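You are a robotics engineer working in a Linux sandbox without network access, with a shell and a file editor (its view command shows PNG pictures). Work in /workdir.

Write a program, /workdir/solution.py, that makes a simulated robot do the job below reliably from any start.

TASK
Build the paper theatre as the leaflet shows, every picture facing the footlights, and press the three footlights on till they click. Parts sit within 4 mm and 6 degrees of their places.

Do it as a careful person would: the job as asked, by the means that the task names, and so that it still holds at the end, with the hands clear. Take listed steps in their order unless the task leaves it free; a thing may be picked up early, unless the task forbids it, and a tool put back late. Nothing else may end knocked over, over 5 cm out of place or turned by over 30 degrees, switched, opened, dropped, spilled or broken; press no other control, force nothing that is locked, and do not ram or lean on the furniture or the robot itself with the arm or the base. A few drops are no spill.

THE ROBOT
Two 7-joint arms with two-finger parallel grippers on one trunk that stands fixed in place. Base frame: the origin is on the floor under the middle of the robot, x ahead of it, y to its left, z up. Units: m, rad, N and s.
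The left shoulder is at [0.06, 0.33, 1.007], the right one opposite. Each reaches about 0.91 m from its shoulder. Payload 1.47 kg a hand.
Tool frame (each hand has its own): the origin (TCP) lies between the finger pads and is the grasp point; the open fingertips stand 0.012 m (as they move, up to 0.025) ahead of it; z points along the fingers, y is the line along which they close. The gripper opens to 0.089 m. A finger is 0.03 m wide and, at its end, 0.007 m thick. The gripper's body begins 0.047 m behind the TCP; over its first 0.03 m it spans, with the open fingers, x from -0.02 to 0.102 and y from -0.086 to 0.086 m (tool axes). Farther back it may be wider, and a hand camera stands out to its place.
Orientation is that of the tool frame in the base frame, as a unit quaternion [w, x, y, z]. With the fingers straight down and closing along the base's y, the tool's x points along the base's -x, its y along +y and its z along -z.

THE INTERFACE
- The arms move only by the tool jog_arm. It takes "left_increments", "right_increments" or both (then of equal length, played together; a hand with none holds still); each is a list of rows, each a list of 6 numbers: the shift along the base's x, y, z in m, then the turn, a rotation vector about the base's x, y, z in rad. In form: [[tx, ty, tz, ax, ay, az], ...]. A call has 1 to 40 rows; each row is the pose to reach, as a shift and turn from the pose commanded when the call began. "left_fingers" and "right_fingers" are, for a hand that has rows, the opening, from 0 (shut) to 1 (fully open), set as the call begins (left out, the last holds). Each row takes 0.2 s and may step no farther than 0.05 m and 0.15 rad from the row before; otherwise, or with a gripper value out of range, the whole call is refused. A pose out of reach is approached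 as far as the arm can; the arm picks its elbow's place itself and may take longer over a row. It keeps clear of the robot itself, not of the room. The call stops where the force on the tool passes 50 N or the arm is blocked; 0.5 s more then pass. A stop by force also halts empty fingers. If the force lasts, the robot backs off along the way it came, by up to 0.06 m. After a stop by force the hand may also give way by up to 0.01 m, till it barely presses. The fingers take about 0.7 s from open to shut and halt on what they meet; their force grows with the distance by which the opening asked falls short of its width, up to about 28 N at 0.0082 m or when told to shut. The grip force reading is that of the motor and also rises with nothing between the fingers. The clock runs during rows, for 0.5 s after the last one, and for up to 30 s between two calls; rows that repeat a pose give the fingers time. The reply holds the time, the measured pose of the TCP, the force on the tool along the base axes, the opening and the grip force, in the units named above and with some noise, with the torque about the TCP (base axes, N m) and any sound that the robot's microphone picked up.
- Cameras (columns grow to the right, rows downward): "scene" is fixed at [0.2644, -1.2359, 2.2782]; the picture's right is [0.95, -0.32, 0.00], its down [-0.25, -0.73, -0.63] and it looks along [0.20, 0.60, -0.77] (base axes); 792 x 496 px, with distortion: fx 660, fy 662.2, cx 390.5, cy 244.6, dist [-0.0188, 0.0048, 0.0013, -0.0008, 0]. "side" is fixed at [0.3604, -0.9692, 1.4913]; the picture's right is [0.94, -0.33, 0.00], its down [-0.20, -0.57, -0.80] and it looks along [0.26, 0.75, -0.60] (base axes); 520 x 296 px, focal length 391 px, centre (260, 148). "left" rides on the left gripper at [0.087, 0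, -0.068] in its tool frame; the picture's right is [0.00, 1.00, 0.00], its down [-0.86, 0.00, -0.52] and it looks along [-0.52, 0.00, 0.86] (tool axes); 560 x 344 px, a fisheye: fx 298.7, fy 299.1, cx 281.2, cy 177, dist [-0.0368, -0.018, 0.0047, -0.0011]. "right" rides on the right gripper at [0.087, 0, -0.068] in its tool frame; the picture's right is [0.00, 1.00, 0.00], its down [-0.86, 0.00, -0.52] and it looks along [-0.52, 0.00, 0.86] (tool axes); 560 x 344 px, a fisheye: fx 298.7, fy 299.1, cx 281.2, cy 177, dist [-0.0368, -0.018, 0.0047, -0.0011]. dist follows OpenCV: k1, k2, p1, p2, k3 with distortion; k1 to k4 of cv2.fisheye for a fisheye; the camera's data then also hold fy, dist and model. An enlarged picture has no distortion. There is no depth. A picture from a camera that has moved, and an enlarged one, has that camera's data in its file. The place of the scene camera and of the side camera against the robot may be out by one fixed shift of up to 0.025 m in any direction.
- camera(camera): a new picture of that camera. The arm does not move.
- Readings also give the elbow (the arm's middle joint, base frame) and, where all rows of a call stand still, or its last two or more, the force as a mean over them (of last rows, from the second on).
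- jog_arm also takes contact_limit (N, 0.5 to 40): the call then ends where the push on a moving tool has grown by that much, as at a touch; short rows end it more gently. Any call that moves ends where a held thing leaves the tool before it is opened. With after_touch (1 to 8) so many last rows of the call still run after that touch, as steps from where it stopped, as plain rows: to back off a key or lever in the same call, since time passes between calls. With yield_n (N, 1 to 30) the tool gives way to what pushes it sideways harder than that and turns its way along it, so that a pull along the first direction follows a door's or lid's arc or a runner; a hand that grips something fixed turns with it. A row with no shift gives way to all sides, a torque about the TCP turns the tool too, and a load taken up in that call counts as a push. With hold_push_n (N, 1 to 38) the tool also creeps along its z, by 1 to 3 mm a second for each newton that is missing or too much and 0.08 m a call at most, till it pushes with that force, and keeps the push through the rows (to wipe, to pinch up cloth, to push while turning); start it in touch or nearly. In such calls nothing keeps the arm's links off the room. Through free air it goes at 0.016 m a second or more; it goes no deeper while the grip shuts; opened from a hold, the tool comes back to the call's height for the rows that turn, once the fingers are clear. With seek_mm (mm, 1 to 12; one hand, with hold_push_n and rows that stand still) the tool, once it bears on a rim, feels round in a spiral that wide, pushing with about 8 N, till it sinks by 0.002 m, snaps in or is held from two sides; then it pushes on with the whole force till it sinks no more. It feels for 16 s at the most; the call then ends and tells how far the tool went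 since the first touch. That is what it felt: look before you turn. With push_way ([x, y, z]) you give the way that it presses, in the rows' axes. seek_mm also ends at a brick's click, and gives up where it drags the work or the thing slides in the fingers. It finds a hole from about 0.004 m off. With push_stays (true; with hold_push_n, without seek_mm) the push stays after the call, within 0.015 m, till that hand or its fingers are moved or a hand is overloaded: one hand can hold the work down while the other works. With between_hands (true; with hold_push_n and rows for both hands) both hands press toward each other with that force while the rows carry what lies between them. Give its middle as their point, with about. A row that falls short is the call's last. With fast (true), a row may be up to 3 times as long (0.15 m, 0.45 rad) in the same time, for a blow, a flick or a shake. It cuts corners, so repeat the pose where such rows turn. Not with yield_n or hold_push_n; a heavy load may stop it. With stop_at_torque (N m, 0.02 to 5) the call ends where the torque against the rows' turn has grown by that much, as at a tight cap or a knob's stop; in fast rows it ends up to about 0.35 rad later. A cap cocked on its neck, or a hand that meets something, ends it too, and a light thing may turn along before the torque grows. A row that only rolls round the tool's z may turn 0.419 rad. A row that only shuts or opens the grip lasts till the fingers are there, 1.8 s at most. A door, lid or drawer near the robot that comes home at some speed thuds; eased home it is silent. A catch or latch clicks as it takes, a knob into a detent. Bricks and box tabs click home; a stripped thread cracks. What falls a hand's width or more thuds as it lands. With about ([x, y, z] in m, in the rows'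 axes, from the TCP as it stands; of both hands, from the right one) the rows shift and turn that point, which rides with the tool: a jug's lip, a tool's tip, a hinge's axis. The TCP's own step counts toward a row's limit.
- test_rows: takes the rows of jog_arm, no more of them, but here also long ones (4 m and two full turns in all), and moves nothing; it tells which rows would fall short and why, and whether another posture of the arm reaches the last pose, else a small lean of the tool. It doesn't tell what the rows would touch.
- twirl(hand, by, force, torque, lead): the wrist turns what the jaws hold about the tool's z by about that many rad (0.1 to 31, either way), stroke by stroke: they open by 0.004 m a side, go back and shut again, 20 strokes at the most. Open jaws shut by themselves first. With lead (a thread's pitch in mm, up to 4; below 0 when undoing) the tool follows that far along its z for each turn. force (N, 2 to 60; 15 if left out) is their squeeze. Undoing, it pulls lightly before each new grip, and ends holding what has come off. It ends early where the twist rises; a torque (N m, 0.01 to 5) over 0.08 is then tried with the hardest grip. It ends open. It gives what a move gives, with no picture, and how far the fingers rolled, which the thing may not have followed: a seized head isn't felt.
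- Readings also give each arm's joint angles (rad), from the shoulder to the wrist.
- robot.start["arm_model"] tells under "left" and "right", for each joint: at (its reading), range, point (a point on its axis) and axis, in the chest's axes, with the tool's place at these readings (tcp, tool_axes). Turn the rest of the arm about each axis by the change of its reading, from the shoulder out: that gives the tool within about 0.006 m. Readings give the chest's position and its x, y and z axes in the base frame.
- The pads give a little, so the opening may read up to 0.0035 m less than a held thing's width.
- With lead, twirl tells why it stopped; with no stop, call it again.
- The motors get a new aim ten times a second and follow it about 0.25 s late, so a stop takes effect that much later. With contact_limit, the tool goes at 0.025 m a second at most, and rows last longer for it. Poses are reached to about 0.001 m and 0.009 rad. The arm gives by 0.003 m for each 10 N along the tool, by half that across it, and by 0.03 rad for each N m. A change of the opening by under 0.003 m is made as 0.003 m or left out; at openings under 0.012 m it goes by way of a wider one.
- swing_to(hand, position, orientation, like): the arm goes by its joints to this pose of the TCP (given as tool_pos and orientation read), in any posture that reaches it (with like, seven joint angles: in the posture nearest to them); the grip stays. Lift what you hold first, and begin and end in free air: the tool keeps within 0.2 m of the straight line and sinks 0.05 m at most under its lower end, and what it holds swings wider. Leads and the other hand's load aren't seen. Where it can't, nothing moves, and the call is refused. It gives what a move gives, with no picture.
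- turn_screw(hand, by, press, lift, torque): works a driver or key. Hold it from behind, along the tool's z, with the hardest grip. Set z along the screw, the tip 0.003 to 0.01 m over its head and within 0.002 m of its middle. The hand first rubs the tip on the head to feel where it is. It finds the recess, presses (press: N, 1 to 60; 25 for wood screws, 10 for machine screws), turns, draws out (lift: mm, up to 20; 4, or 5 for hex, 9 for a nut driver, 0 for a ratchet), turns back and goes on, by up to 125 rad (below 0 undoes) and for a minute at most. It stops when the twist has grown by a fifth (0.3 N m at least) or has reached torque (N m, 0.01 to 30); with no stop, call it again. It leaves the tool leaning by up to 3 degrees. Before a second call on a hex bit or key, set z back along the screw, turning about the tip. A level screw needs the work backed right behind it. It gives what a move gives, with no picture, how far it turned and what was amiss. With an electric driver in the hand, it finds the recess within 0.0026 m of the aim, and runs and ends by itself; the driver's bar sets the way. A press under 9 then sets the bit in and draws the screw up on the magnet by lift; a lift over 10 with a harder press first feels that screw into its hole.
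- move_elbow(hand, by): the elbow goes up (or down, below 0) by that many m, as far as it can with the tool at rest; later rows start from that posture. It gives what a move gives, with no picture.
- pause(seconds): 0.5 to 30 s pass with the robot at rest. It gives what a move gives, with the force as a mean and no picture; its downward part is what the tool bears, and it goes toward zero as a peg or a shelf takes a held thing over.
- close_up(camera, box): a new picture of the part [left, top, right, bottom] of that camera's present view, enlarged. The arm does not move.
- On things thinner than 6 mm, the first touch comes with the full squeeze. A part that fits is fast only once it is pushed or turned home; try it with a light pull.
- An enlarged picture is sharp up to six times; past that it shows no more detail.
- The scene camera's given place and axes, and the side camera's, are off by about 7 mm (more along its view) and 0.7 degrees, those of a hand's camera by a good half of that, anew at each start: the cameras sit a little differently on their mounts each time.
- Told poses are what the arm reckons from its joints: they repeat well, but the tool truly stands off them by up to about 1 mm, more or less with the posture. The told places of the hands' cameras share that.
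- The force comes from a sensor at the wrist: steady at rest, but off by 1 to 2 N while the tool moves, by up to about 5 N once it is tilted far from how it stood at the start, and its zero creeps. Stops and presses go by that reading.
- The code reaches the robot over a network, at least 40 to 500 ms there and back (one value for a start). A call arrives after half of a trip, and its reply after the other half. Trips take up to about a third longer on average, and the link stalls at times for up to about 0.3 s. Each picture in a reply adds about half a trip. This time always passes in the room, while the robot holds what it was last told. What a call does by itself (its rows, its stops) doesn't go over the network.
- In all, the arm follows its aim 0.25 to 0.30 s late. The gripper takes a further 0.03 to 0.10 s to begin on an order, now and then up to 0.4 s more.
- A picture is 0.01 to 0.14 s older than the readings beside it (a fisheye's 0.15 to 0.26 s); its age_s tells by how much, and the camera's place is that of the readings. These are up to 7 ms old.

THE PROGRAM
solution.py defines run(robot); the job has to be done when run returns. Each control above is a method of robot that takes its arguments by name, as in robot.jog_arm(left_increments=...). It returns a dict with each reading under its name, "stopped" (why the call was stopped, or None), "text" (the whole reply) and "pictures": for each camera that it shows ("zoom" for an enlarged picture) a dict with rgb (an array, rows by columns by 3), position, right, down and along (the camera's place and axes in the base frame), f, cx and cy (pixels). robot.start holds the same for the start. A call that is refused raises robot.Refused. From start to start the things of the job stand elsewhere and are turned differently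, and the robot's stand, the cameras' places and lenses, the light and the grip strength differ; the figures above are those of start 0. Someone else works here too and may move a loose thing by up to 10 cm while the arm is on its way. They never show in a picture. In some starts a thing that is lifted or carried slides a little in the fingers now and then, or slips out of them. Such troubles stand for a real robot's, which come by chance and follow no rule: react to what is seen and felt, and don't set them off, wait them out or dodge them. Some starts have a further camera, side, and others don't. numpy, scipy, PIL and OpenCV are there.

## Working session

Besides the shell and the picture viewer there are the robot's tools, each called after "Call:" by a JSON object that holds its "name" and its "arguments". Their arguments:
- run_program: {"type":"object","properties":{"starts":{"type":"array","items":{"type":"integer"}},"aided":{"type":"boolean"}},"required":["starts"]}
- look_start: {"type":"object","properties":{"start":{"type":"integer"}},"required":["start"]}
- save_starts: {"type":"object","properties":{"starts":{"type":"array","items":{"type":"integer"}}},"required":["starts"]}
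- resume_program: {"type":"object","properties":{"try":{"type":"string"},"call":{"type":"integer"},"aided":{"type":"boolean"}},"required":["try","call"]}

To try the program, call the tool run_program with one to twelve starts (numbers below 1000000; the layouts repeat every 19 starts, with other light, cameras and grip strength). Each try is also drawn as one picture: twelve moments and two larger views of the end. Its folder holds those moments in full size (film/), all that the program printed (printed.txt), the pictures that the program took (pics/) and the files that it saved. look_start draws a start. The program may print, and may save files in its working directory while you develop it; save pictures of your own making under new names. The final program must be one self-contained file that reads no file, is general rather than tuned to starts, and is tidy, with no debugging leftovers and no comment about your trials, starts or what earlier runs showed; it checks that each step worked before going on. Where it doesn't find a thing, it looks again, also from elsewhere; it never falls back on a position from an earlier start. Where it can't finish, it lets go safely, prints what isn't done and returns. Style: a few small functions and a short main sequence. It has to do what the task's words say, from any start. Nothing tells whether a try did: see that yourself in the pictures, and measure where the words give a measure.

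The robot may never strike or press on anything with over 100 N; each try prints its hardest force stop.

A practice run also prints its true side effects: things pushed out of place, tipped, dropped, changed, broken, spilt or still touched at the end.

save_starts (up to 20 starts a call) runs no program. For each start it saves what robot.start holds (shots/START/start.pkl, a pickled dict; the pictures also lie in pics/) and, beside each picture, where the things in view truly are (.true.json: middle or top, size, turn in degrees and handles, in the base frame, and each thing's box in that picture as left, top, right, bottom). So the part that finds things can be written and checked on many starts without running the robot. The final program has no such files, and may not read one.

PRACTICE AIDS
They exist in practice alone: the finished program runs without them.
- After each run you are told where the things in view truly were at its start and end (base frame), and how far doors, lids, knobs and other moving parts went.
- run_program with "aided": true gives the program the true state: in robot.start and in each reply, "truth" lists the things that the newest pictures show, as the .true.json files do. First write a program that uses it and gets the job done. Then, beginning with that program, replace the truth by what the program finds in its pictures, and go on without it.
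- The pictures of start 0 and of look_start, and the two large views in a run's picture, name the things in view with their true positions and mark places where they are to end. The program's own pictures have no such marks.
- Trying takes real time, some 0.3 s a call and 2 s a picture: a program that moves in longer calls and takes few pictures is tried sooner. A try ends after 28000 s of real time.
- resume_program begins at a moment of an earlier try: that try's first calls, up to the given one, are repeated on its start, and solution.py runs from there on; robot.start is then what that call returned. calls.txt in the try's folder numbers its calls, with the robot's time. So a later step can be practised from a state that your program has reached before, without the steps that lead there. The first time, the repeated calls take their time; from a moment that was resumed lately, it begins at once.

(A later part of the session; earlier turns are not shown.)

```bash
cd /workdir; cat src/10_head.py src/20_art.py
```

```text
"""Build the paper theatre as its leaflet shows.

The hand cameras are calibrated on the stage, the racks are drawn within reach and the stage is
turned to face the robot. Then the parts go in, in the leaflet's order: one hand carries a part by
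its faces while the camera of the other measures how it hangs and checks that it is seated.

Lengths are in mm and angles in degrees. A pose is a 4 x 4 matrix. In the frame of every piece of
the kit x points to the audience's right, y away from the audience and z up.
"""
from contextlib import suppress
from functools import cache, partial
from itertools import islice, product

import cv2
import numpy as np
from numpy.linalg import inv, norm
from scipy.fft import fftshift, irfft2, rfft2
from scipy.optimize import least_squares, linear_sum_assignment
from scipy.spatial import KDTree
from scipy.spatial.transform import Rotation


# ---------------------------------------------------------------------------------------- geometry

def pose(x=0.0, y=0.0, z=0.0, rx=0.0, ry=0.0, rz=0.0):
    matrix = np.eye(4)
    matrix[:3, :3] = Rotation.from_rotvec([rx, ry, rz], degrees=True).as_matrix()
    matrix[:3, 3] = x, y, z
    return matrix


def poses(numbers):
    """Many poses at once, from rows of six numbers."""
    matrices = np.tile(np.eye(4), (len(numbers), 1, 1))
    matrices[:, :3, :3] = Rotation.from_rotvec(numbers[:, 3:], degrees=True).as_matrix()
    matrices[:, :3, 3] = numbers[:, :3]
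    return matrices


def six(matrix):
    """The six numbers from which pose() makes this matrix."""
    return np.r_[matrix[:3, 3], Rotation.from_matrix(matrix[:3, :3]).as_rotvec(degrees=True)]


def apply(matrix, points):
    return np.asarray(points, float) @ matrix[:3, :3].T + matrix[:3, 3]


def unit(vector):
    return np.asarray(vector, float) / norm(vector)


def yaw(matrix):
    return np.degrees(np.arctan2(matrix[1, 0], matrix[0, 0]))


def apart(a, b, point=(0, 0, 0)):
    """How far two poses are from each other: the distance at a point of theirs, and the angle."""
    return norm(apply(a, point) - apply(b, point)), norm(six(inv(a) @ b)[3:])


def blend(a, b, share):
    return a @ pose(*six(inv(a) @ b) * share)


def turned(matrix, pivot, turn):
    """The pose after a turn (a rotation vector in the base frame) about a point."""
    return pose(*pivot, *turn) @ pose(*-np.asarray(pivot)) @ matrix


def turn_between(a, b):
    """The shortest turn that takes one direction into another."""
    return Rotation.align_vectors([b], [a])[0].as_rotvec(degrees=True)


def at_height(matrix, z):
    return pose(z=z - matrix[2, 3]) @ matrix


def box(x, y, z):
    return np.array([(a, b, c) for a in x for b in y for c in z], float)


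# ----------------------------------------------------------------------------------------- the kit

LONG_SLOTS = [(0, 68), (0, 95)]  # the backdrop's, in the stage and in the rack
FINGERTIP = 24.6  # how far the shut fingers reach beyond the tool's origin

COLOURS = dict(card=(172, 158, 132), leaf=(70, 92, 46), fir=(38, 68, 46), bark=(86, 54, 34),
               rust=(146, 78, 30), gold=(156, 118, 42), red=(126, 34, 36), blue=(56, 76, 104),
               grey=(116, 110, 106), night=(32, 42, 76), hill=(52, 72, 70), white=(215, 210, 200),
               table=(100, 125, 113), beech=(212, 160, 98), walnut=(104, 76, 66),
               birch=(226, 202, 160), slot=(50, 32, 18))

# Each picture is a list of "colour x,z x,z ..." shapes, painted in turn; the first is the outline.
# Two pairs are an ellipse (middle, radii). A "*" adds the mirror image of the points before it.
PICTURES = {
    "backdrop": """night 88,0 88,124 *; blue 88,0 88,84 *; hill 88,0 88,50 *; fir 88,0 88,33 *;
        card 19.5,98 12,12""",
    "pine": """card 20,0 17,9 22,16 19,26 20,33 17,43 18,49 14,64 11,77 1,114 *; bark 3,5 3,20 *;
        leaf 19,0 14,5 5,7 *; fir 3,18 21,17 13,33 19,33 12,49 17,49 10,63 13,63 8,76 10,76 0,112 *""",
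    "oak": """card -20,0 21,0 19,6 1,11 -1,17 -1,52 13,71 22,74 27,84 22,107 12,112 -5,113 -16,109
        -20,99 -22,80 -20,71 -14,66 -13,14; bark -16,4 -12,17 -13,68 -3,68 -3,60 8,73 12,73 -3,53
        -3,17 1,6; leaf 19,0 14,5 5,7 *; rust -6,80 15,13; gold -5,99 14,13; rust 13,85 13,12;
        rust 11,100 11,10""",
    "pillar": """card -16,0 16,0 16,20 13,25 17,41 15,53 24,82 31,123 7,123 7,130 4,132 -4,132 -7,130
        -7,123 -16,123; red 10,19 10,123 29,123 22,82 13,52 16,40; gold 15,0 15,18 *;
        gold 15,113 15,123 *""",
    "cottage": """card -23,0 23,0 23,25 29,30 19,48 19,58 10,58 7,53 -16,53 -29,30 -23,25;
        red 27,30 15,51 *; bark 11,51 17,48 17,57 11,57; blue 5,0 5,21 *; gold -14,17 4,5;
        gold 14,17 4,5""",
    "deer": """card -23,0 23,0 18,9 17,22 20,35 14,39 -5,40 -9,46 -4,58 -8,65 -22,65 -25,46 -18,37
        -16,9; leaf 22,0 16,5 5,7 *; rust 1,29 17,8; rust -15,32 -16,45 -10,47 -6,35; rust -16,47 7,4;
        rust -13,4 -11,24 -4,24 -4,4 -7,4 -8,22 -10,4; rust 7,4 7,24 14,24 16,4 13,4 11,22 10,4""",
    "fern": """card 21,0 18,8 23,25 15,33 1,35 *; leaf 19,0 10,7 17,13 22,25 19,25 8,14 13,31 10,32
        3,16 2,33 *""",
    "fox": """card -20,0 20,0 14,9 14,24 20,29 12,35 10,42 -1,42 -4,30 -9,26 -16,30 -19,24 -16,8;
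        leaf 18,0 14,5 5,7 *; rust 2,14 9,12; rust -10,14 7,10; rust -1,25 0,41 4,35 8,41 10,34 19,29
        8,25; card 6,18 3,7; card -14,24 3,3""",
    "toadstool": """card 16,0 12,9 15,18 14,25 8,31 1,33 *; leaf 15,0 11,5 4,7 *; card 3,2 3,18 *;
        red 14,18 12,25 7,30 1,32 *""",
    "hare": """card -17,0 17,0 15,15 8,21 2,24 1,40 -10,40 -12,28 -15,21 -12,12; leaf 15,0 11,5 4,7 *;
        grey 3,11 10,8; grey -7,20 6,5; grey -7,31 2,7; grey -2,31 2,7""",
    "crest": """gold 43,0 38,8 26,14 16,17 13,24 8,29 1,31 *; red 0,15 10,10;
        card 0,11 4,9 3,14 7,17 2,18 0,22 *""",
    "footlight": "birch 0,0 10,10; gold 0,0 7.5,7.5; white 0,0.3 5.7,5.7",
    "pin": "birch 0,0 3.4,3.4; gold 0,0 1.9,2",
}


class Sprite:
    """A flat picture of a thing, to be sought in the cameras' pictures."""

    def __init__(self, shapes, cell, plane, weights=(1, 1, 1), border=0):
        self.cell, self.plane, self.weights = cell, plane, np.float32(weights)
        corners = np.vstack([points for _, points in shapes])
        self.low, self.high = corners.min(0) - border, corners.max(0) + border
        self.size = np.ceil((self.high - self.low) / cell).astype(int)
        canvas = np.full((*4 * self.size[::-1], 4), (*COLOURS["slot"], 0), np.uint8)
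        for colour, points in shapes:
            pixels = np.round(((points - self.low) * 4 / cell - 0.5) * 16).astype(np.int32)
            cv2.fillPoly(canvas, [pixels], COLOURS[colour] + (255,), shift=4)
        small = cv2.resize(canvas, tuple(self.size), interpolation=cv2.INTER_AREA)
        self.rgb, self.mask = small[..., :3].astype(np.float32), small[..., 3] == 255

    def grid(self, margin=0):
        """The middles of the cells in the thing's frame, with so many more cells all round."""
        x, y = np.meshgrid(*[np.arange(-margin, n + margin) + 0.5 for n in self.size])
        return apply(self.plane, self.cell * np.dstack([x, y, 0 * x]) + (*self.low, 0))


def shapes_of(text, mirrored=False):
    shapes = []
    for shape in text.split(";"):
        colour, *words = shape.split()
        points = np.array([word.split(",") for word in words if word != "*"], float)
        if words[-1] == "*":
            points = np.vstack([points, points[::-1] * (-1, 1)])
        elif len(points) == 2:
            angles = np.radians(np.arange(0, 360, 15))
            points = points[0] + points[1] * np.c_[np.cos(angles), np.sin(angles)]
        shapes.append((colour, points * (-1 if mirrored else 1, 1)))
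    return shapes


def rectangle(x, y, width, depth):
    return (x, y) + np.array([(-1, -1), (1, -1), (1, 1), (-1, 1)]) * (width / 2, depth / 2)


def edges_of(corners, z, spacing=4):
    """Points along a level outline, each followed by the direction to the left of the outline."""
    rows = []
    for a, b in zip(corners, np.roll(corners, -1, 0)):
        count = int(norm(b - a) / spacing) + 1
        x, y = unit(b - a)
        rows += [(*a + (b - a) * (i + 0.5) / count, z, -y, x, 0) for i in range(count)]
    return np.array(rows)


class Board:
    """A block with slots; its frame lies in the middle of its top."""

    def __init__(self, name, colour, size, slots, full=False, tint=(1, -0.5, 0), ground="table"):
        self.name, self.size, self.slots = name, np.array(size), slots
        self.tint = tint  # the mix of red, green and blue in which its top stands out
        self.corners = np.c_[rectangle(0, 0, *size), np.zeros(4)]
        self.holes = {slot: rectangle(*slot, 90.8 if slot in LONG_SLOTS else 24.8, 3.4)
                      for slot in slots if not full}
        shapes = [(ground, rectangle(0, 0, *self.size + 44)), (colour, rectangle(0, 0, *size))]
        self.sprite = Sprite(shapes + [("slot", hole) for hole in self.holes.values()], 3, pose())
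        self.outline = edges_of(self.corners[:, :2], 0)
        if full:  # the tall cards hide its back
            self.sprite.mask &= self.sprite.grid()[..., 1] < 70
            self.outline = self.outline[self.outline[:, 1] < 110]
        self.place = None

    def edges(self):
        return np.vstack([self.outline, *[edges_of(hole[::-1], -1.2) for hole in self.holes.values()]])


class Part:
    """A piece to be put in. It stands at its spot on a board: first its rack, at last the stage."""
    board = spot = holder = None

    @property
    def place(self):
        return self.board.place @ self.spot

    def lay(self, place):
        """Note that it is at this place, and in no hand."""
        self.spot, self.holder = inv(self.board.place) @ place, None

    def is_solid(self, width):
        """Whether it bears a hard grip where it is this wide: on its faces, not from edge to edge."""
        return width < self.width + 5


class Card(Part):
    """A cut-out; its frame lies where its tab begins."""
    width, depth = 3, 14  # its thickness, and how far it goes in
    period = 0  # the length after which its print repeats
    sway = pose()  # how far leaning pillars have taken its seat out of place

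    def __init__(self, name, hand, slot, fingertip, lean, pitch=0.0):
        self.name, self.hand, self.slot = name, hand, slot
        self.sprite = sprite = Sprite(self.shapes(), 0.5, pose(y=-self.width / 2, rx=90))
        self.height, self.tip = sprite.high[1], fingertip[1]
        self.grip = pose(fingertip[0], 0, self.tip, ry=lean) @ from_above(hand)
        self.tilt = pose(z=-2, rx=pitch) @ pose(z=2)  # how it is held as it goes in
        self.drop = max(0, 12 - 23 / max(pitch, 1))  # how far a pitched card slides by itself
        inside = sprite.grid()[::8, ::8][sprite.mask[::8, ::8]]
        front = np.vstack([inside, apply(sprite.plane, edges_of(self.shapes()[1][1], 0, 2)[:, :3]),
                           apply(sprite.plane, edges_of(self.shapes()[0][1], 0, 2)[:, :3])])
        self.points, self.middle = np.vstack([front, front * (1, -1, 1)]), inside.mean(0) * (1, 0, 1)

    def shapes(self):
        tab = 45 if self.slot in LONG_SLOTS else 12
        text = f"card {tab - 2},-14 {tab},-12 {tab},0 *;" + PICTURES[self.name.split()[-1]]
        return shapes_of(text, self.name.startswith("right"))

    def sides(self):
        """The shapes that each side shows, and its plane."""
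        blank = [("card", points * (-1, 1)) for _, points in self.shapes()]
        return [(self.shapes(), self.sprite.plane), (blank, pose(rz=180) @ self.sprite.plane)]


class Beam(Card):
    """The beam is carried like a card; its frame lies in its underside."""
    width, depth, period, spot = 16, 9, 22.6, pose(0, 35)

    def shapes(self):
        x = np.linspace(-113, 113, 161)
        swags = np.c_[x, 15.3 - 9.9 * np.abs(np.sin(np.pi * x / self.period))]
        dots = "".join(f"; card {self.period * (k + 0.5)},13.5 1.5,1.5" for k in range(-5, 5))
        bands = "red 114,0 114,20 *; gold 113,1.4 113,2.9 *; gold 113,17.1 113,18.6 *"
        return shapes_of(bands + dots) + [("gold", np.vstack([swags + (0, 0.6), swags[::-1] - (0, 0.6)]))]

    def sides(self):
        top = shapes_of("red 114,-8 114,8 *") + [("slot", rectangle(0, 0, 24.8, 3.4))]
        bottom = top[:1] + [("slot", rectangle(x, 0, 16, 4)) for x in (-94, 94)]
        return [(self.shapes(), self.sprite.plane), (top, pose(z=20)), (bottom, pose(rx=180)),
                (self.shapes()[:1], pose(rz=180) @ self.sprite.plane)]


def from_above(hand):
    """The tool with its shut fingertips at the origin, closing along y, its camera inward."""
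    return pose(z=FINGERTIP) @ (pose(rx=180) if hand == "left" else pose(ry=180))


class Footlight(Part):
    """It is held by the fingers' lower corners, from the front, so that the hand stays clear of the
    beam and its camera looks straight down on it."""
    hand, width, height, tip = "right", 15, 21, 8.7
    grip = pose(z=tip, rz=-90) @ pose(ry=52) @ pose(-10.5, 0, -4) @ from_above(hand)
    sprite = Sprite(shapes_of(PICTURES["footlight"]), 0.15, pose(z=10), weights=(0, 1, 0))
    pin = Sprite(shapes_of(PICTURES["pin"]), 0.1, pose(z=3), weights=(0, 1, 0))
    points, middle = box((-7, 0, 7), (-7, 0, 7), (3, 10, 19)), (0, 0, 10)

    def __init__(self, name, x):
        self.name, self.slot = name, (x, -68)
        self.spot = self.home = pose(x, -88)


def unpack():
    """The stage, each hand's rack, the beam's top, and the parts in the leaflet's order."""
    stage = Board("stage", "beech", (230, 164), [
        (0, 68), (-60, 42), (-5, 42), (60, 42), (-72, 16), (26, 16), (72, 16), (-60, -10),
        (-14, -10), (60, -10), (-94, -36), (-38, -36), (30, -36), (94, -36)])
    racks = {
        "left": Board("dark rack", "walnut", (250, 240), [
            (0, 95), (-75, 35), (-5, 35), (75, 35), (-75, -30), (0, -30), (75, -30), (-75, -85),
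            (30, -85)], full=True, tint=(1, -1.3, 0)),
        "right": Board("pale rack", "birch", (250, 240), [
            (-65, 95), (10, 95), (80, 95), (-70, -30), (0, -30), (70, -30)], full=True)}
    # Each grip leans so that the hand passes the card's neighbours in the rack and on the stage.
    parts = [Card("backdrop", "left", (0, 68), (0, 108), -40, pitch=-0.7),
             Card("cottage", "right", (-5, 42), (4, 41), 0, pitch=15),
             Card("left pine", "left", (-60, 42), (0, 90), -20),
             Card("right pine", "right", (60, 42), (0, 90), -15),
             Card("deer", "left", (26, 16), (-10, 50), -20, pitch=4.5),
             Card("right oak", "left", (72, 16), (0, 98), -42),
             Card("left oak", "right", (-72, 16), (0, 96), 0),
             Card("fox", "left", (-14, -10), (4, 29), -10),
             Card("left fern", "left", (-60, -10), (-8, 22), -47, pitch=3),
             Card("right fern", "right", (60, -10), (8, 22), 45, pitch=3),
             Card("toadstool", "right", (-38, -36), (0, 20), 15),
             Card("hare", "left", (30, -36), (-1, 26), -22),
             Card("left pillar", "left", (-94, -36), (3, 108), -20),
             Card("right pillar", "right", (94, -36), (-3, 108), 0),
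             Beam("beam", "right", (0, -36, 123), (0, 5), 0),
             Card("crest", "left", (0, -36, 143), (0, 17), -30),
             Footlight("left footlight", -55),
             Footlight("middle footlight", 0),
             Footlight("right footlight", 55)]
    beam = Board("beam", "red", (228, 16), [(0, 0)], tint=(1, -1.3, 0), ground="birch")
    for part in parts:
        part.board = racks[part.hand]
    return stage, racks, beam, parts
```

```bash
cd /workdir; cat src/30_see.py src/35_seek.py
```

```text
# ------------------------------------------------------------------------------------------ seeing

CAMERA = pose(87, 0, -68, ry=-31.15) @ pose(rz=90)  # a hand's camera in its tool frame, as told
FINGER_SIDE = pose(x=15, ry=90)  # the plane of the fingers' sides that face the camera
FINGER_EDGES = np.array(  # their outer edges and ends in that plane, when they are wide open
    [row for s in (-1, 1) for k in np.linspace(0, 1, 6)
     for row in ((-8 * k, 51.9 * s, 0, 0, -s, 0), (-10.9, (47.5 + 2.5 * k) * s, 0, 1, 0, 0))])


class View:
    """A picture and the pose of the camera that took it."""

    def __init__(self, picture, camera):
        self.picture, self.camera = picture, camera
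        self.rgb = cv2.GaussianBlur(picture["rgb"].astype(np.float32), (0, 0), 0.7)

    def pixels(self, points):
        lens = self.picture
        local = apply(inv(self.camera), points)
        across, depth = local[..., :2], local[..., 2:]
        scale = 1 / np.maximum(depth, 1)
        if lens.get("model") == "fisheye":
            radius = norm(across, axis=-1, keepdims=True) + 1e-9
            angle = np.arctan2(radius, depth)
            scale = angle * np.polyval([*lens["dist"][::-1], 1], angle ** 2) / radius
        focal = lens["f"], lens.get("fy", lens["f"])
        return across * scale * focal + (lens["cx"] - 0.5, lens["cy"] - 0.5)

    def colours(self, points):
        """The colours seen at a grid of points; NaN where they lie outside the picture."""
        pixels = self.pixels(points).astype(np.float32)
        return cv2.remap(self.rgb, pixels, None, cv2.INTER_LINEAR, borderValue=(np.nan,) * 3)


def features(rgb):
    """What pictures are compared by: red against the table's green, yellow against blue, light."""
    red, green, blue = np.log(np.moveaxis(rgb, -1, 0) + 20)
    return np.dstack([0.5 * np.tanh((red - green + 0.05) / 0.15), green - blue, (red + green) / 2])


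def match(view, sprite, places, span, mask=True):
    """The best score and place of a sprite, shifted in its plane by up to span from the places."""
    margin = int(span / sprite.cell)
    grid, mask = sprite.grid(margin), (sprite.mask & mask).astype(np.uint8)
    sought, best = features(sprite.rgb) * sprite.weights, (-1.0, places[0])
    for place in places:
        seen = view.colours(apply(place, grid))
        seen[np.isnan(seen).any(2)] = COLOURS["grey"]
        scores = cv2.matchTemplate(features(seen) * sprite.weights, sought, cv2.TM_CCOEFF_NORMED, mask=mask)
        _, score, _, at = cv2.minMaxLoc(np.where(np.abs(scores) < 1, scores, 0))
        if score > best[0]:
            shift = sprite.plane[:3, :2] @ (np.subtract(at, margin) * sprite.cell)
            best = score, place @ pose(*shift)
    return best


def locate(view, sprite, place, span, roll, mask=True):
    """The score and place of an upright sprite within a shift of span and that roll of the place."""
    for step, span in ((roll / 4, span), (roll / 20, 2)):
        score, place = match(view, sprite, [place @ pose(ry=step * k) for k in range(-4, 5)], span, mask)
    return score, place


def edge_hits(view, edges, tint, place, reach):
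    """The edge points that show within reach of this place: the points, their pixels, and the
    factors that turn a miss in pixels into mm across the edge."""
    points, inward = edges[:, :3], edges[:, 3:]
    along = np.cross(inward, (0, 0, 1))
    offsets = np.arange(-reach - 0.6, reach + 0.61, 0.15)
    lines = points[:, None] + offsets[:, None] * inward[:, None]
    seen = np.mean([view.colours(apply(place, lines + k * along[:, None])) for k in (-1, 0, 1)], 0)
    shade = seen @ tint
    rise = np.nan_to_num(shade[:, 8:] - shade[:, :-8])
    peak, rows = rise[:, 1:-1].argmax(1) + 1, np.arange(len(edges))
    before, top, after = (rise[rows, peak + k] for k in (-1, 0, 1))
    sharp = (top > before) & (top > after) & (top > 1.5 + 0.1 * np.abs(shade[rows, peak + 8]))
    offset = offsets[peak + 4] + 0.075 * (before - after) / np.minimum(before - 2 * top + after, -1e-6)
    found = (points + offset[:, None] * inward)[sharp]
    pixels = view.pixels(apply(place, found))
    normal = (view.pixels(apply(place, found + along[sharp])) - pixels)[:, ::-1] * (1, -1)
    per_mm = ((view.pixels(apply(place, found + inward[sharp])) - pixels) * normal).sum(1)
    return edges[sharp], pixels, normal / per_mm[:, None]


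def misses(view, place, hits):
    edges, pixels, factors = hits
    return ((view.pixels(apply(place, edges[:, :3])) - pixels) * factors).sum(1)


def fit(view, board, place, free=(0, 1, 5)):
    """The board's place refined on its edges, or None if they are not near there. free names those
    of the six numbers of a pose that may change."""
    basis = np.eye(6)[list(free)]
    for reach in (12, 5, 2, 1):
        hits = edge_hits(view, board.edges(), board.tint, place, reach)
        if len(hits[0]) < 25:
            return None
        step = least_squares(lambda x: misses(view, place @ pose(*x @ basis), hits),
                             np.zeros(len(free)), loss="cauchy", f_scale=reach / 6)
        place = place @ pose(*step.x @ basis)
    enough = np.abs(hits[0][np.abs(step.fun) < 0.8, 3:5]).sum(0) >= board.size[::-1] / 10
    return place if enough.all() else None


def solve_mount(sightings):
    """A camera's pose on its mount and the stage's place, from pairs of a view and the place that
    the stage seemed to have in it. The open fingers, seen in each view, steady the result."""
    guess = pose(*sightings[0][1][:3, 3], rz=yaw(sightings[0][1]))
    spread, fingers = (0.4, 0.4, 0.4, 0.1, 0.1, 0.03), []

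    def finger_place(view, x):
        return view.camera @ inv(CAMERA @ pose(*x[:6])) @ FINGER_SIDE

    def all_misses(x):
        mount, place = pose(*x[:6]), guess @ pose(*x[6:9], rz=x[9])
        return np.concatenate(
            [six(inv(place) @ view.camera @ mount @ inv(view.camera) @ seen) / spread for view, seen in sightings]
            + [0.75 * misses(view, finger_place(view, x), hits) for view, hits in fingers])

    x = least_squares(all_misses, np.zeros(10)).x
    for reach in (3, 1.5):
        fingers = [(view, edge_hits(view, FINGER_EDGES, (-1, -1, -1), finger_place(view, x), reach))
                   for view, _ in sightings]
        x = least_squares(all_misses, x, loss="soft_l1").x
    return pose(*x[:6]), guess @ pose(*x[6:9], rz=x[9])


# --------------------------------------------------------------------- seeing a part that lies anyhow

CELL = 2  # the step at which a part's sides are compared with pictures


def soften(rgb):
    """A picture's features and the strength of its edges, blurred so that a near miss still counts."""
    rise = np.hypot(*np.gradient(np.log(rgb + 20), axis=(0, 1))).max(2)
    return cv2.GaussianBlur(np.dstack([features(rgb), rise ** 2 / (rise ** 2 + 0.04 ** 2)]), (0, 0), 1.6)


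class SoftView:
    """A softened view that knows how far off the other parts are, which may hide the one sought."""

    def __init__(self, view, others):
        self.view, self.eye, self.soft = view, view.camera[:3, 3], soften(view.rgb)
        self.depth = np.full(view.rgb.shape[:2], 1e4, np.float32)
        pixels = view.pixels(others).round().astype(int)[:, ::-1].clip(0, np.subtract(self.depth.shape, 1))
        np.minimum.at(self.depth, tuple(pixels.T), norm(others - self.eye, axis=1))
        self.depth = cv2.morphologyEx(self.depth, cv2.MORPH_OPEN, np.ones((9, 9)))

    def at(self, points):
        """What is seen toward each point of a grid, and whether the point itself is in sight."""
        pixels = self.view.pixels(points).astype(np.float32)
        seen = cv2.remap(self.soft, pixels, None, cv2.INTER_LINEAR, borderMode=cv2.BORDER_REPLICATE)
        return seen, cv2.remap(self.depth, pixels, None, cv2.INTER_NEAREST) > norm(points - self.eye, axis=2)


class Side:
    """One side of a part, as it would look in a softened picture. A printed side is told by its
    print; a blank one by its outline and its even colour."""

    def __init__(self, shapes, plane):
        self.blank = len({colour for colour, _ in shapes} - {"slot"}) == 1
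        self.weights = np.float32((0, 0, 0.5, 1) if self.blank else (1.5, 1.5, 1, 0.3))
        sprite = Sprite(shapes, CELL / 4, plane, border=2.5)
        self.frame = plane @ pose(*(sprite.low + sprite.high) / 2)
        self.grid, inside = sprite.grid()[::4, ::4], np.uint8(sprite.mask)
        self.mask = (cv2.dilate(inside, np.ones((5, 5))) if self.blank else inside)[::4, ::4] > 0
        self.core = cv2.erode(inside, np.ones((11, 11)))[::4, ::4][self.mask] > 0
        if not self.blank:
            sprite.rgb[~sprite.mask] = COLOURS["grey"]
        self.look = soften(cv2.GaussianBlur(sprite.rgb, (0, 0), 0.7))[::4, ::4]

    def likeness(self, view, places):
        """How much the view looks like this side at each of the places, and how well it sees it."""
        seen, shown = view.at(self.grid[self.mask] @ places[:, :3, :3].swapaxes(1, 2) + places[:, None, :3, 3])
        look, share = self.look[self.mask], shown / (shown.sum(1, keepdims=True) + 1e-3)
        if self.blank:
            stains = norm((seen - look)[..., :2] - (0.02, -0.04), axis=2) * share
            off_colour = 0.08 + 3 * np.maximum(0, stains[:, self.core].sum(1) / self.core.mean() - 0.04)
        else:
            off_colour = np.maximum(0, norm((share[:, None] @ (seen - look))[:, 0, :2], axis=1) - 0.15)
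        seen, look = ((each - share[:, None] @ each) * self.weights for each in (seen, look))
        both, spread, own = (np.einsum("ijk,ijk,ij->i", a, b, share) for a, b in ((seen, look), (seen, seen), (look, look)))
        eye = (inv(places @ self.frame) @ (*view.eye, 1))[:, :3]
        squarely = np.clip(eye[:, 2] / norm(eye, axis=1) - 0.2, 0, 0.5)
        return both / np.sqrt((spread + 0.01) * (own + 0.001)) - off_colour, squarely * shown.mean(1) ** 1.5

    def sightings(self, view, near):
        """For each way that this side may be turned: its best score in the view, and the two places
        of the part that look like this from the camera. Their distance from it is left open."""
        size = 160
        screen = pose(*near, *turn_between((0, 0, 1), view.eye - near))
        y, x = CELL * (np.mgrid[:size, :size] - size // 2)
        spots = apply(screen, np.dstack([x, y, 0 * x]))
        seen = np.moveaxis(view.at(spots)[0] * self.weights, 2, 0)
        seen = rfft2([*seen, (seen ** 2).sum(0)])
        tilts = [(0, 0), *[(a, 38) for a in range(0, 180, 45)], *[(a, 58) for a in range(0, 180, 30)]]
        for axis, tilt in tilts:
            for spin in np.arange(0, 360, 420 / max(self.mask.shape)):
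                twins = [pose(rz=axis) @ pose(rx=angle) @ pose(rz=spin) for angle in (tilt, -tilt)]
                corner = apply(twins[0] @ inv(self.frame), self.grid[0, 0])[:2]
                warp = np.c_[twins[0][:2, :2], corner / CELL + size // 2], (size, size)
                mask = cv2.warpAffine(np.float32(self.mask), *warp).round()
                look = cv2.warpAffine(self.look * self.weights, *warp)
                look = np.moveaxis(look - look[mask > 0].mean(0), 2, 0) * mask
                *sums, squares = irfft2(seen * rfft2(mask).conj())
                spread = np.sqrt(squares - np.square(sums).sum(0) / mask.sum() + 0.01 * mask.sum())
                scores = irfft2((seen[:4] * rfft2(look).conj()).sum(0)) / spread / norm(look)
                _, score, _, at = cv2.minMaxLoc(fftshift(scores))
                there = turned(screen, view.eye, turn_between(near - view.eye, spots[at[::-1]] - view.eye))
                yield score, there[:3, 3], [there @ twin @ inv(self.frame) for twin in twins]


class Search:
    """Finds the whole pose of a part from several views of it."""

    def __init__(self, part, views, others):
        self.part, self.views = part, [SoftView(view, others) for view in views]
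        self.sides = [Side(*side) for side in part.sides()]
        self.random = np.random.default_rng(0)

    def scores(self, places):
        total, weights = np.zeros(len(places)), 0.12
        for view in self.views:
            for side in self.sides:
                if (inv(places @ side.frame) @ (*view.eye, 1))[:, 2].max() > 30:
                    score, weight = side.likeness(view, places)
                    total, weights = total + score * weight, weights + weight
        return total / weights

    def best(self, places):
        return places[self.scores(np.array(places)).argmax()]

    def refine(self, place, rounds, frame=None, spread=(2, 2, 2, 6, 6, 6)):
        """The best score and place nearby, by drawing ever closer round the best of random tries.
        They spread along and about the axes of a frame, given in the part's own."""
        frame = pose(*self.part.middle) if frame is None else frame
        mean, scatter = np.zeros(6), np.diag(np.square(spread))
        for _ in range(rounds):
            steps = np.vstack([mean, self.random.multivariate_normal(mean, scatter, 35)])
            places = place @ frame @ poses(steps) @ inv(frame)
            scores = self.scores(places)
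            best = np.argsort(-scores)[:7]
            scatter = 0.6 * scatter + 0.4 * (steps[best] - mean).T @ (steps[best] - mean) / len(best)
            mean = steps[best].mean(0)
        return scores[best[0]], places[best[0]]

    def guesses(self, view, near):
        """Rough places from one view, each at the distance that suits all views best."""
        for side in self.sides[:2]:
            spots = []
            for _, spot, twins in sorted(side.sightings(view, near), key=lambda each: -each[0]):
                if len(spots) < 8 and sum(norm(spot - other) < 20 for other in spots) < 2:
                    spots.append(spot)
                    ray = spot - view.eye
                    shifts = [ray * (near[2] + z - spot[2]) / ray[2] for z in range(-32, 80, 2)]
                    for place in twins:
                        yield self.best([pose(*shift) @ place for shift in shifts])

    def around(self, near, possible):
        """The best score and place near a point, of those places that are possible."""
        def best_of(places, rounds, count):
            found = [self.refine(place, rounds) for place in places]
            return [place for _, place in sorted(found, key=lambda each: -each[0] - possible(each[1]))[:count]]

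        places = [place for view in self.views for place in self.guesses(view, near)]
        places = best_of(best_of(places, 4, 20), 8, 3)
        place, = best_of([place @ pose(k * self.part.period) for place in places for k in (-1, 0, 1)], 14, 1)
        return self.scores(place[None])[0] * possible(place), place
```

```bash
cd /workdir; cat src/40_hand.py src/45_grips.py
```

```text
# ------------------------------------------------------------------------------------------ moving

REACH = 640  # the most that an arm is stretched, from shoulder to wrist
EASY_POSTURE = [0, -0.6, 0, 2.3, 0, 1.4, -2.3]  # the elbow up, the wrist free to turn outward
NUDGES = [(0, 0), (0, 1.5), (0, -1.5), (2.5, 0), (-2.5, 0)]


class Trouble(Exception):
    """A step that did not work."""


class Hand:
    def __init__(self, robot, name):
        self.robot, self.name, self.side = robot, name, 1 if name == "left" else -1
        self.shoulder = 1000 * np.add(robot.start["arm_model"][name]["point"][0],
                                      robot.start["chest position"])
        self.parking = pose(360, 450 * self.side, 1070, rz=70 * self.side) @ pose(ry=180)
        self.mount = pose()  # the camera's true pose against its told one
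        self.grip = None  # the tool's pose in the frame of the part that it holds
        self.read(robot.start)

    def read(self, reply, asked=None):
        """Take in a reply. The pose last asked for, if it was reached, tells better than the
        measured one what the next rows will count from."""
        w, *xyz = reply[f"{self.name}_orientation"]
        turn = Rotation.from_quat([*xyz, w]).as_rotvec(degrees=True)
        self.tool = pose(*np.multiply(reply[f"{self.name}_tool_pos"], 1000), *turn)
        reached = asked is not None and not reply["stopped"] and max(apart(asked, self.tool)) < 2.5
        self.asked = blend(asked, self.tool, 0.3) if reached else self.tool
        self.gap = 1000 * reply[f"{self.name}_grip_width"]
        self.reply = reply

    def excess(self, tool):
        """By how much a pose of the tool lies out of reach."""
        x, y, z = apply(inv(tool), self.shoulder)
        return np.hypot(np.hypot(x, y) - 76, z + 247) - REACH

    def within_reach(self, place, grip):
        """The tool's pose for a held thing's place, leaning to the shoulder as far as it has to."""
        tool, pivot = place @ grip, place[:3, 3]
        axis = unit(np.cross(apply(tool, (0, 0, -247)) - pivot, self.shoulder - pivot))
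        for _ in range(12):
            if self.excess(tool) > 0.1:
                tool = turned(tool, pivot, axis * min(self.excess(tool) / 7, 6))
        return tool

    def steps(self, a, b, grip, step):
        start, end = self.within_reach(a, grip), self.within_reach(b, grip)
        distance, angle = apart(start, end)
        if distance <= step and angle <= min(step / 2, 7):
            return [end]
        middle = blend(a, b, 0.5)
        return self.steps(a, middle, grip, step) + self.steps(middle, b, grip, step)

    def rows(self, tools):
        rows = [[*(tool - self.asked)[:3, 3] / 1000, *np.radians(six(tool @ inv(self.asked))[3:])]
                for tool in tools]
        return {f"{self.name}_increments": np.round(rows, 6).tolist()}

    def play(self, tools, gap=None, **options):
        """Run through poses of the tool, one a row; False if the arm was stopped on the way."""
        if gap is not None:
            options[f"{self.name}_fingers"] = gap / 89
        for first in range(0, len(tools), 40):
            some = tools[first:first + 40]
            self.read(self.robot.jog_arm(**self.rows(some), **options), some[-1])
            if self.reply["stopped"]:
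                return False
        return True

    def move(self, places, grip, step=42, **options):
        """Take a frame through the places in straight lines; grip is the tool's pose in it."""
        tools = []
        for a, b in zip([self.tool @ inv(grip), *places], places):
            tools += self.steps(a, b, grip, step)
            tools.append(tools[-1])
        free = self.play(tools, **options)
        if "out of reach" in self.reply["text"] and apart(self.tool, tools[-1])[0] > 4:
            raise Trouble(f"the {self.name} arm did not reach its aim")
        if not free and "contact_limit" not in options:
            raise Trouble(self.reply["stopped"])
        return free

    def rest(self):
        """Let the arm come to rest; tells the upward force on the tool."""
        self.read(self.robot.pause(seconds=0.5), self.asked)
        return self.reply[f"{self.name}_wrist_force"][2]

    def fingers(self, gap):
        self.play([self.asked] * 2, gap)

    def holds(self):
        return self.gap > 1 and self.reply[f"{self.name}_gripper_force"] > 4

    def shut(self, part, place, width):
        """Grip a part that is at this place: its faces hard, its edges too lightly to buckle it."""
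        opening = self.gap
        if part.is_solid(width):
            self.fingers(0)
            caught = -2 < self.gap - width < 1.5
        else:
            for gap in np.arange(width + 5, width - 9, -1.5):
                self.fingers(gap + 5.5)
                self.fingers(gap)
                if caught := self.holds() and self.gap > gap + 0.4:
                    break
        if not caught:
            self.fingers(opening)
            raise Trouble(f"the fingers missed the {part.name}")
        part.holder, self.grip = self, inv(place) @ self.tool

    def insert(self, seat, grip, depth):
        """Lower a held part into its seat. Where it bears on the rim, try a little to the side."""
        for nudge in NUDGES:
            self.move([seat @ pose(*nudge, depth + 4)], grip, step=10)
            for _ in range(2):
                self.move([seat @ pose(*nudge)], grip, step=4, contact_limit=7)
                height = (inv(seat) @ self.tool @ inv(grip))[2, 3]
                log('IN', r6(inv(seat) @ self.tool @ inv(grip)))
                if height < 2:
                    return True
            if height < depth - 5:
                return True
        return False

    def settle(self, seat, grip, axes):
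        """Bring a held part exactly over its seat, along those of the seat's axes that are 1."""
        for _ in range(5):
            offset = (inv(seat) @ self.tool @ inv(grip))[:3, 3]
            if norm(offset * axes) < 0.45:
                return
            self.move([seat @ pose(*offset - offset * axes)], grip)

    def try_swing(self, tool):
        x, y, z, w = Rotation.from_matrix(tool[:3, :3]).as_quat()
        with suppress(self.robot.Refused):
            self.read(self.robot.swing_to(hand=self.name, position=(tool[:3, 3] / 1000).tolist(),
                                          orientation=[w, x, y, z], like=EASY_POSTURE))
            return not self.reply["stopped"]
        return False

    def swing(self, tool):
        """Go to a pose in free air by the joints: at once, else by way of the parking place, else
        with the wrist unwound first."""
        tool = self.within_reach(tool, pose())
        for _ in range(2):
            if self.try_swing(tool) or self.try_swing(self.parking) and self.try_swing(tool):
                return
            roll = self.side * (90 + np.degrees(self.reply[f"{self.name}_joint angles"][6]))
            self.move([self.tool @ pose(rz=roll * share) for share in (0.5, 1)], pose())
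        raise Trouble(f"the {self.name} arm finds no way to its aim")

    def reaches(self, tools):
        return "fall short" not in self.robot.test_rows(**self.rows(tools))["text"]

    def park(self):
        self.swing(self.parking)

    def aim(self, point, distance, heading, slant, **options):
        """Point the camera at a point. It looks toward heading, counted outward from straight
        ahead, and by slant off straight down."""
        place = pose(*point, rz=self.side * heading) @ pose(ry=180 - slant) @ pose(rz=90)
        self.move([place], pose(z=-distance) @ inv(CAMERA), **options)

    def look(self, points=None):
        """A new view from this hand's camera, enlarged on the points if any are given."""
        if points is None:
            picture = self.robot.camera(camera=self.name)["pictures"][self.name]
        else:
            wide = self.robot.start["pictures"][self.name]
            pixels = View(wide, self.tool @ CAMERA @ self.mount).pixels(points)
            size = np.array(wide["rgb"].shape[1::-1])
            low = np.clip(pixels.min(0) - 12, 0, size - 40)
            high = np.clip(pixels.max(0) + 12, low + 40, size)
            part = [int(value) for value in (*low, *high)]
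            picture = self.robot.close_up(camera=self.name, box=part)["pictures"]["zoom"]
        told = self.tool @ CAMERA
        axes = np.c_[picture["right"], picture["down"], picture["along"]]
        told[:3, :3] = Rotation.from_matrix(axes).as_matrix()
        return View(picture, told @ self.mount)


# ------------------------------------------------------------------- gripping a part that lies anyhow

ROOM = 12  # by how much the fingers open wider than what they are to take


def fingertip(gap):
    return np.sqrt(55 ** 2 - (gap / 2 - 8) ** 2) - 29.8


def overlap(tool, gap, points, margin=2):
    """How deep each point lies in the hand or in the way that it came by; below 0 if clear."""
    half, tip = gap / 2, fingertip(gap)
    low, high, wide, front = np.transpose([[
        (-15, 15, half + 7, tip), (-9, 9, half + 14, tip - 6), (-13, 13, half + 25, tip - 24),
        (-9, 9, half + 50, -32), (-24, 24, 52, -45), (0, 106, 17, -56), (-63, 42, 50, -80)]])
    x, y, z = apply(inv(tool), points).T
    inside = (low - margin < x) & (x < high + margin) & (np.abs(y) < wide + margin)
    return np.where(inside, front, -np.inf).max(0) - z


def hand_points(tool, gap):
    points = np.mgrid[-65:110:5, -95:96:5, -125:26:5].reshape(3, -1).T
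    between = (np.abs(points[:, 1]) < gap / 2 - 2) & (points[:, 2] > -30)
    return apply(tool, points[(overlap(pose(), gap, points) > -2) & ~between])


def grip_on(part, turn, lane, depth):
    """The fingers so turned, so far to the side and so deep over a part: how poor a hold that is,
    the tool's pose and the width held. None if the part would not stay in them."""
    points = apply(inv(turn), part.points - part.middle)
    x, y, z = points.T
    end = z[np.abs(x - lane) < 15].min() + depth
    held, nearly = ((np.abs(x - lane) < 15 + more) & (z < end + more) for more in (0, 3))
    low, width = y[held].min(), np.ptp(y[held])
    touched = [points[held & (np.abs(y - level) < 1)][:, ::2] for level in (low, low + width)]
    a, b = (spots[norm(spots, axis=1).argmin()] for spots in touched)
    if abs(turn[1, 1]) > 0.5:
        firm = np.ptp(x[held & (z < end - 3)]) > 12
        flaw = 0.3 * norm(a) - 2 * depth
    else:
        firm = 15 < width < 72 and np.ptp(y[nearly]) < width + 4 and norm(a - b) < width / 3
        flaw = 50 + width / 5 + sum(norm(spot) + 0.4 * abs(spot[0] - lane) for spot in (a, b)) - 2 * depth
    if firm:
        return flaw, pose(*part.middle) @ turn @ pose(lane, low + width / 2, end - fingertip(width)), width


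@cache
def face_grips(part):
    grips = []
    for spin, flip in product(range(0, 360, 15), (0, 180)):
        turn = pose(ry=spin) @ pose(rz=flip)
        x = apply(inv(turn), part.points - part.middle)[:, 0]
        lanes = np.arange(x.min() + 4, x.max() - 3, 6)
        grips += [grip_on(part, turn, lane, depth) for lane, depth in product(lanes, (8, 12, 17))]
    return [grip for grip in grips if grip]


@cache
def edge_grips(part):
    turns = [pose(ry=spin) @ pose(rz=90) @ pose(ry=pitch)
             for spin, pitch in product(range(0, 360, 15), np.arange(0, 360, 22.5))]
    grips = [grip_on(part, *way) for way in product(turns, (-14, -7, 0, 7, 14), (2.4, 6, 12))]
    return [grip for grip in grips if grip]


def all_grips(part):
    """Every grip on a part: how poor a hold it is, the tool's pose and the width held."""
    if isinstance(part, Card):
        return [(-100, part.grip, part.width), *face_grips(part), *edge_grips(part)]
    return [(abs(turn + 90) / 5 - lean,
             pose(z=part.tip, rz=turn) @ pose(ry=lean) @ pose(lane, 0, -4) @ from_above(part.hand), part.width)
            for turn in range(-135, 46, 15) for lean, lane in ((52, -10.5), (35, -8), (15, -2))]


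def free_grips(grips, obstacles, cost):
    """Those grips at which the hand meets no obstacle, the best first, each with its width."""
    for _, grip, width in sorted(grips, key=lambda each: each[0] + cost(each[1])):
        if overlap(grip, width + ROOM, obstacles).max() < 0:
            yield grip, width


def next_grip(part):
    """How the other hand is to take a held part. The part's own hand takes it as nearly as it can by
    the part's own grip; the other one takes it from opposite, and leaves that grip free if it can."""
    giver = part.holder
    taken, way = hand_points(giver.grip, giver.gap), part.grip[:3, 2]
    if giver.name == part.hand:
        grips, way = face_grips(part), -way
        choices = np.vstack([taken, hand_points(part.grip, part.width + ROOM)]), taken
    else:
        grips, choices = [(-100, part.grip, part.width), *face_grips(part)], [taken]
    for obstacles in choices:
        for grip, _ in free_grips(grips, obstacles, lambda grip: -60 * grip[:3, 2] @ way):
            return grip
    raise Trouble(f"there is no room for both hands on the {part.name}")
```

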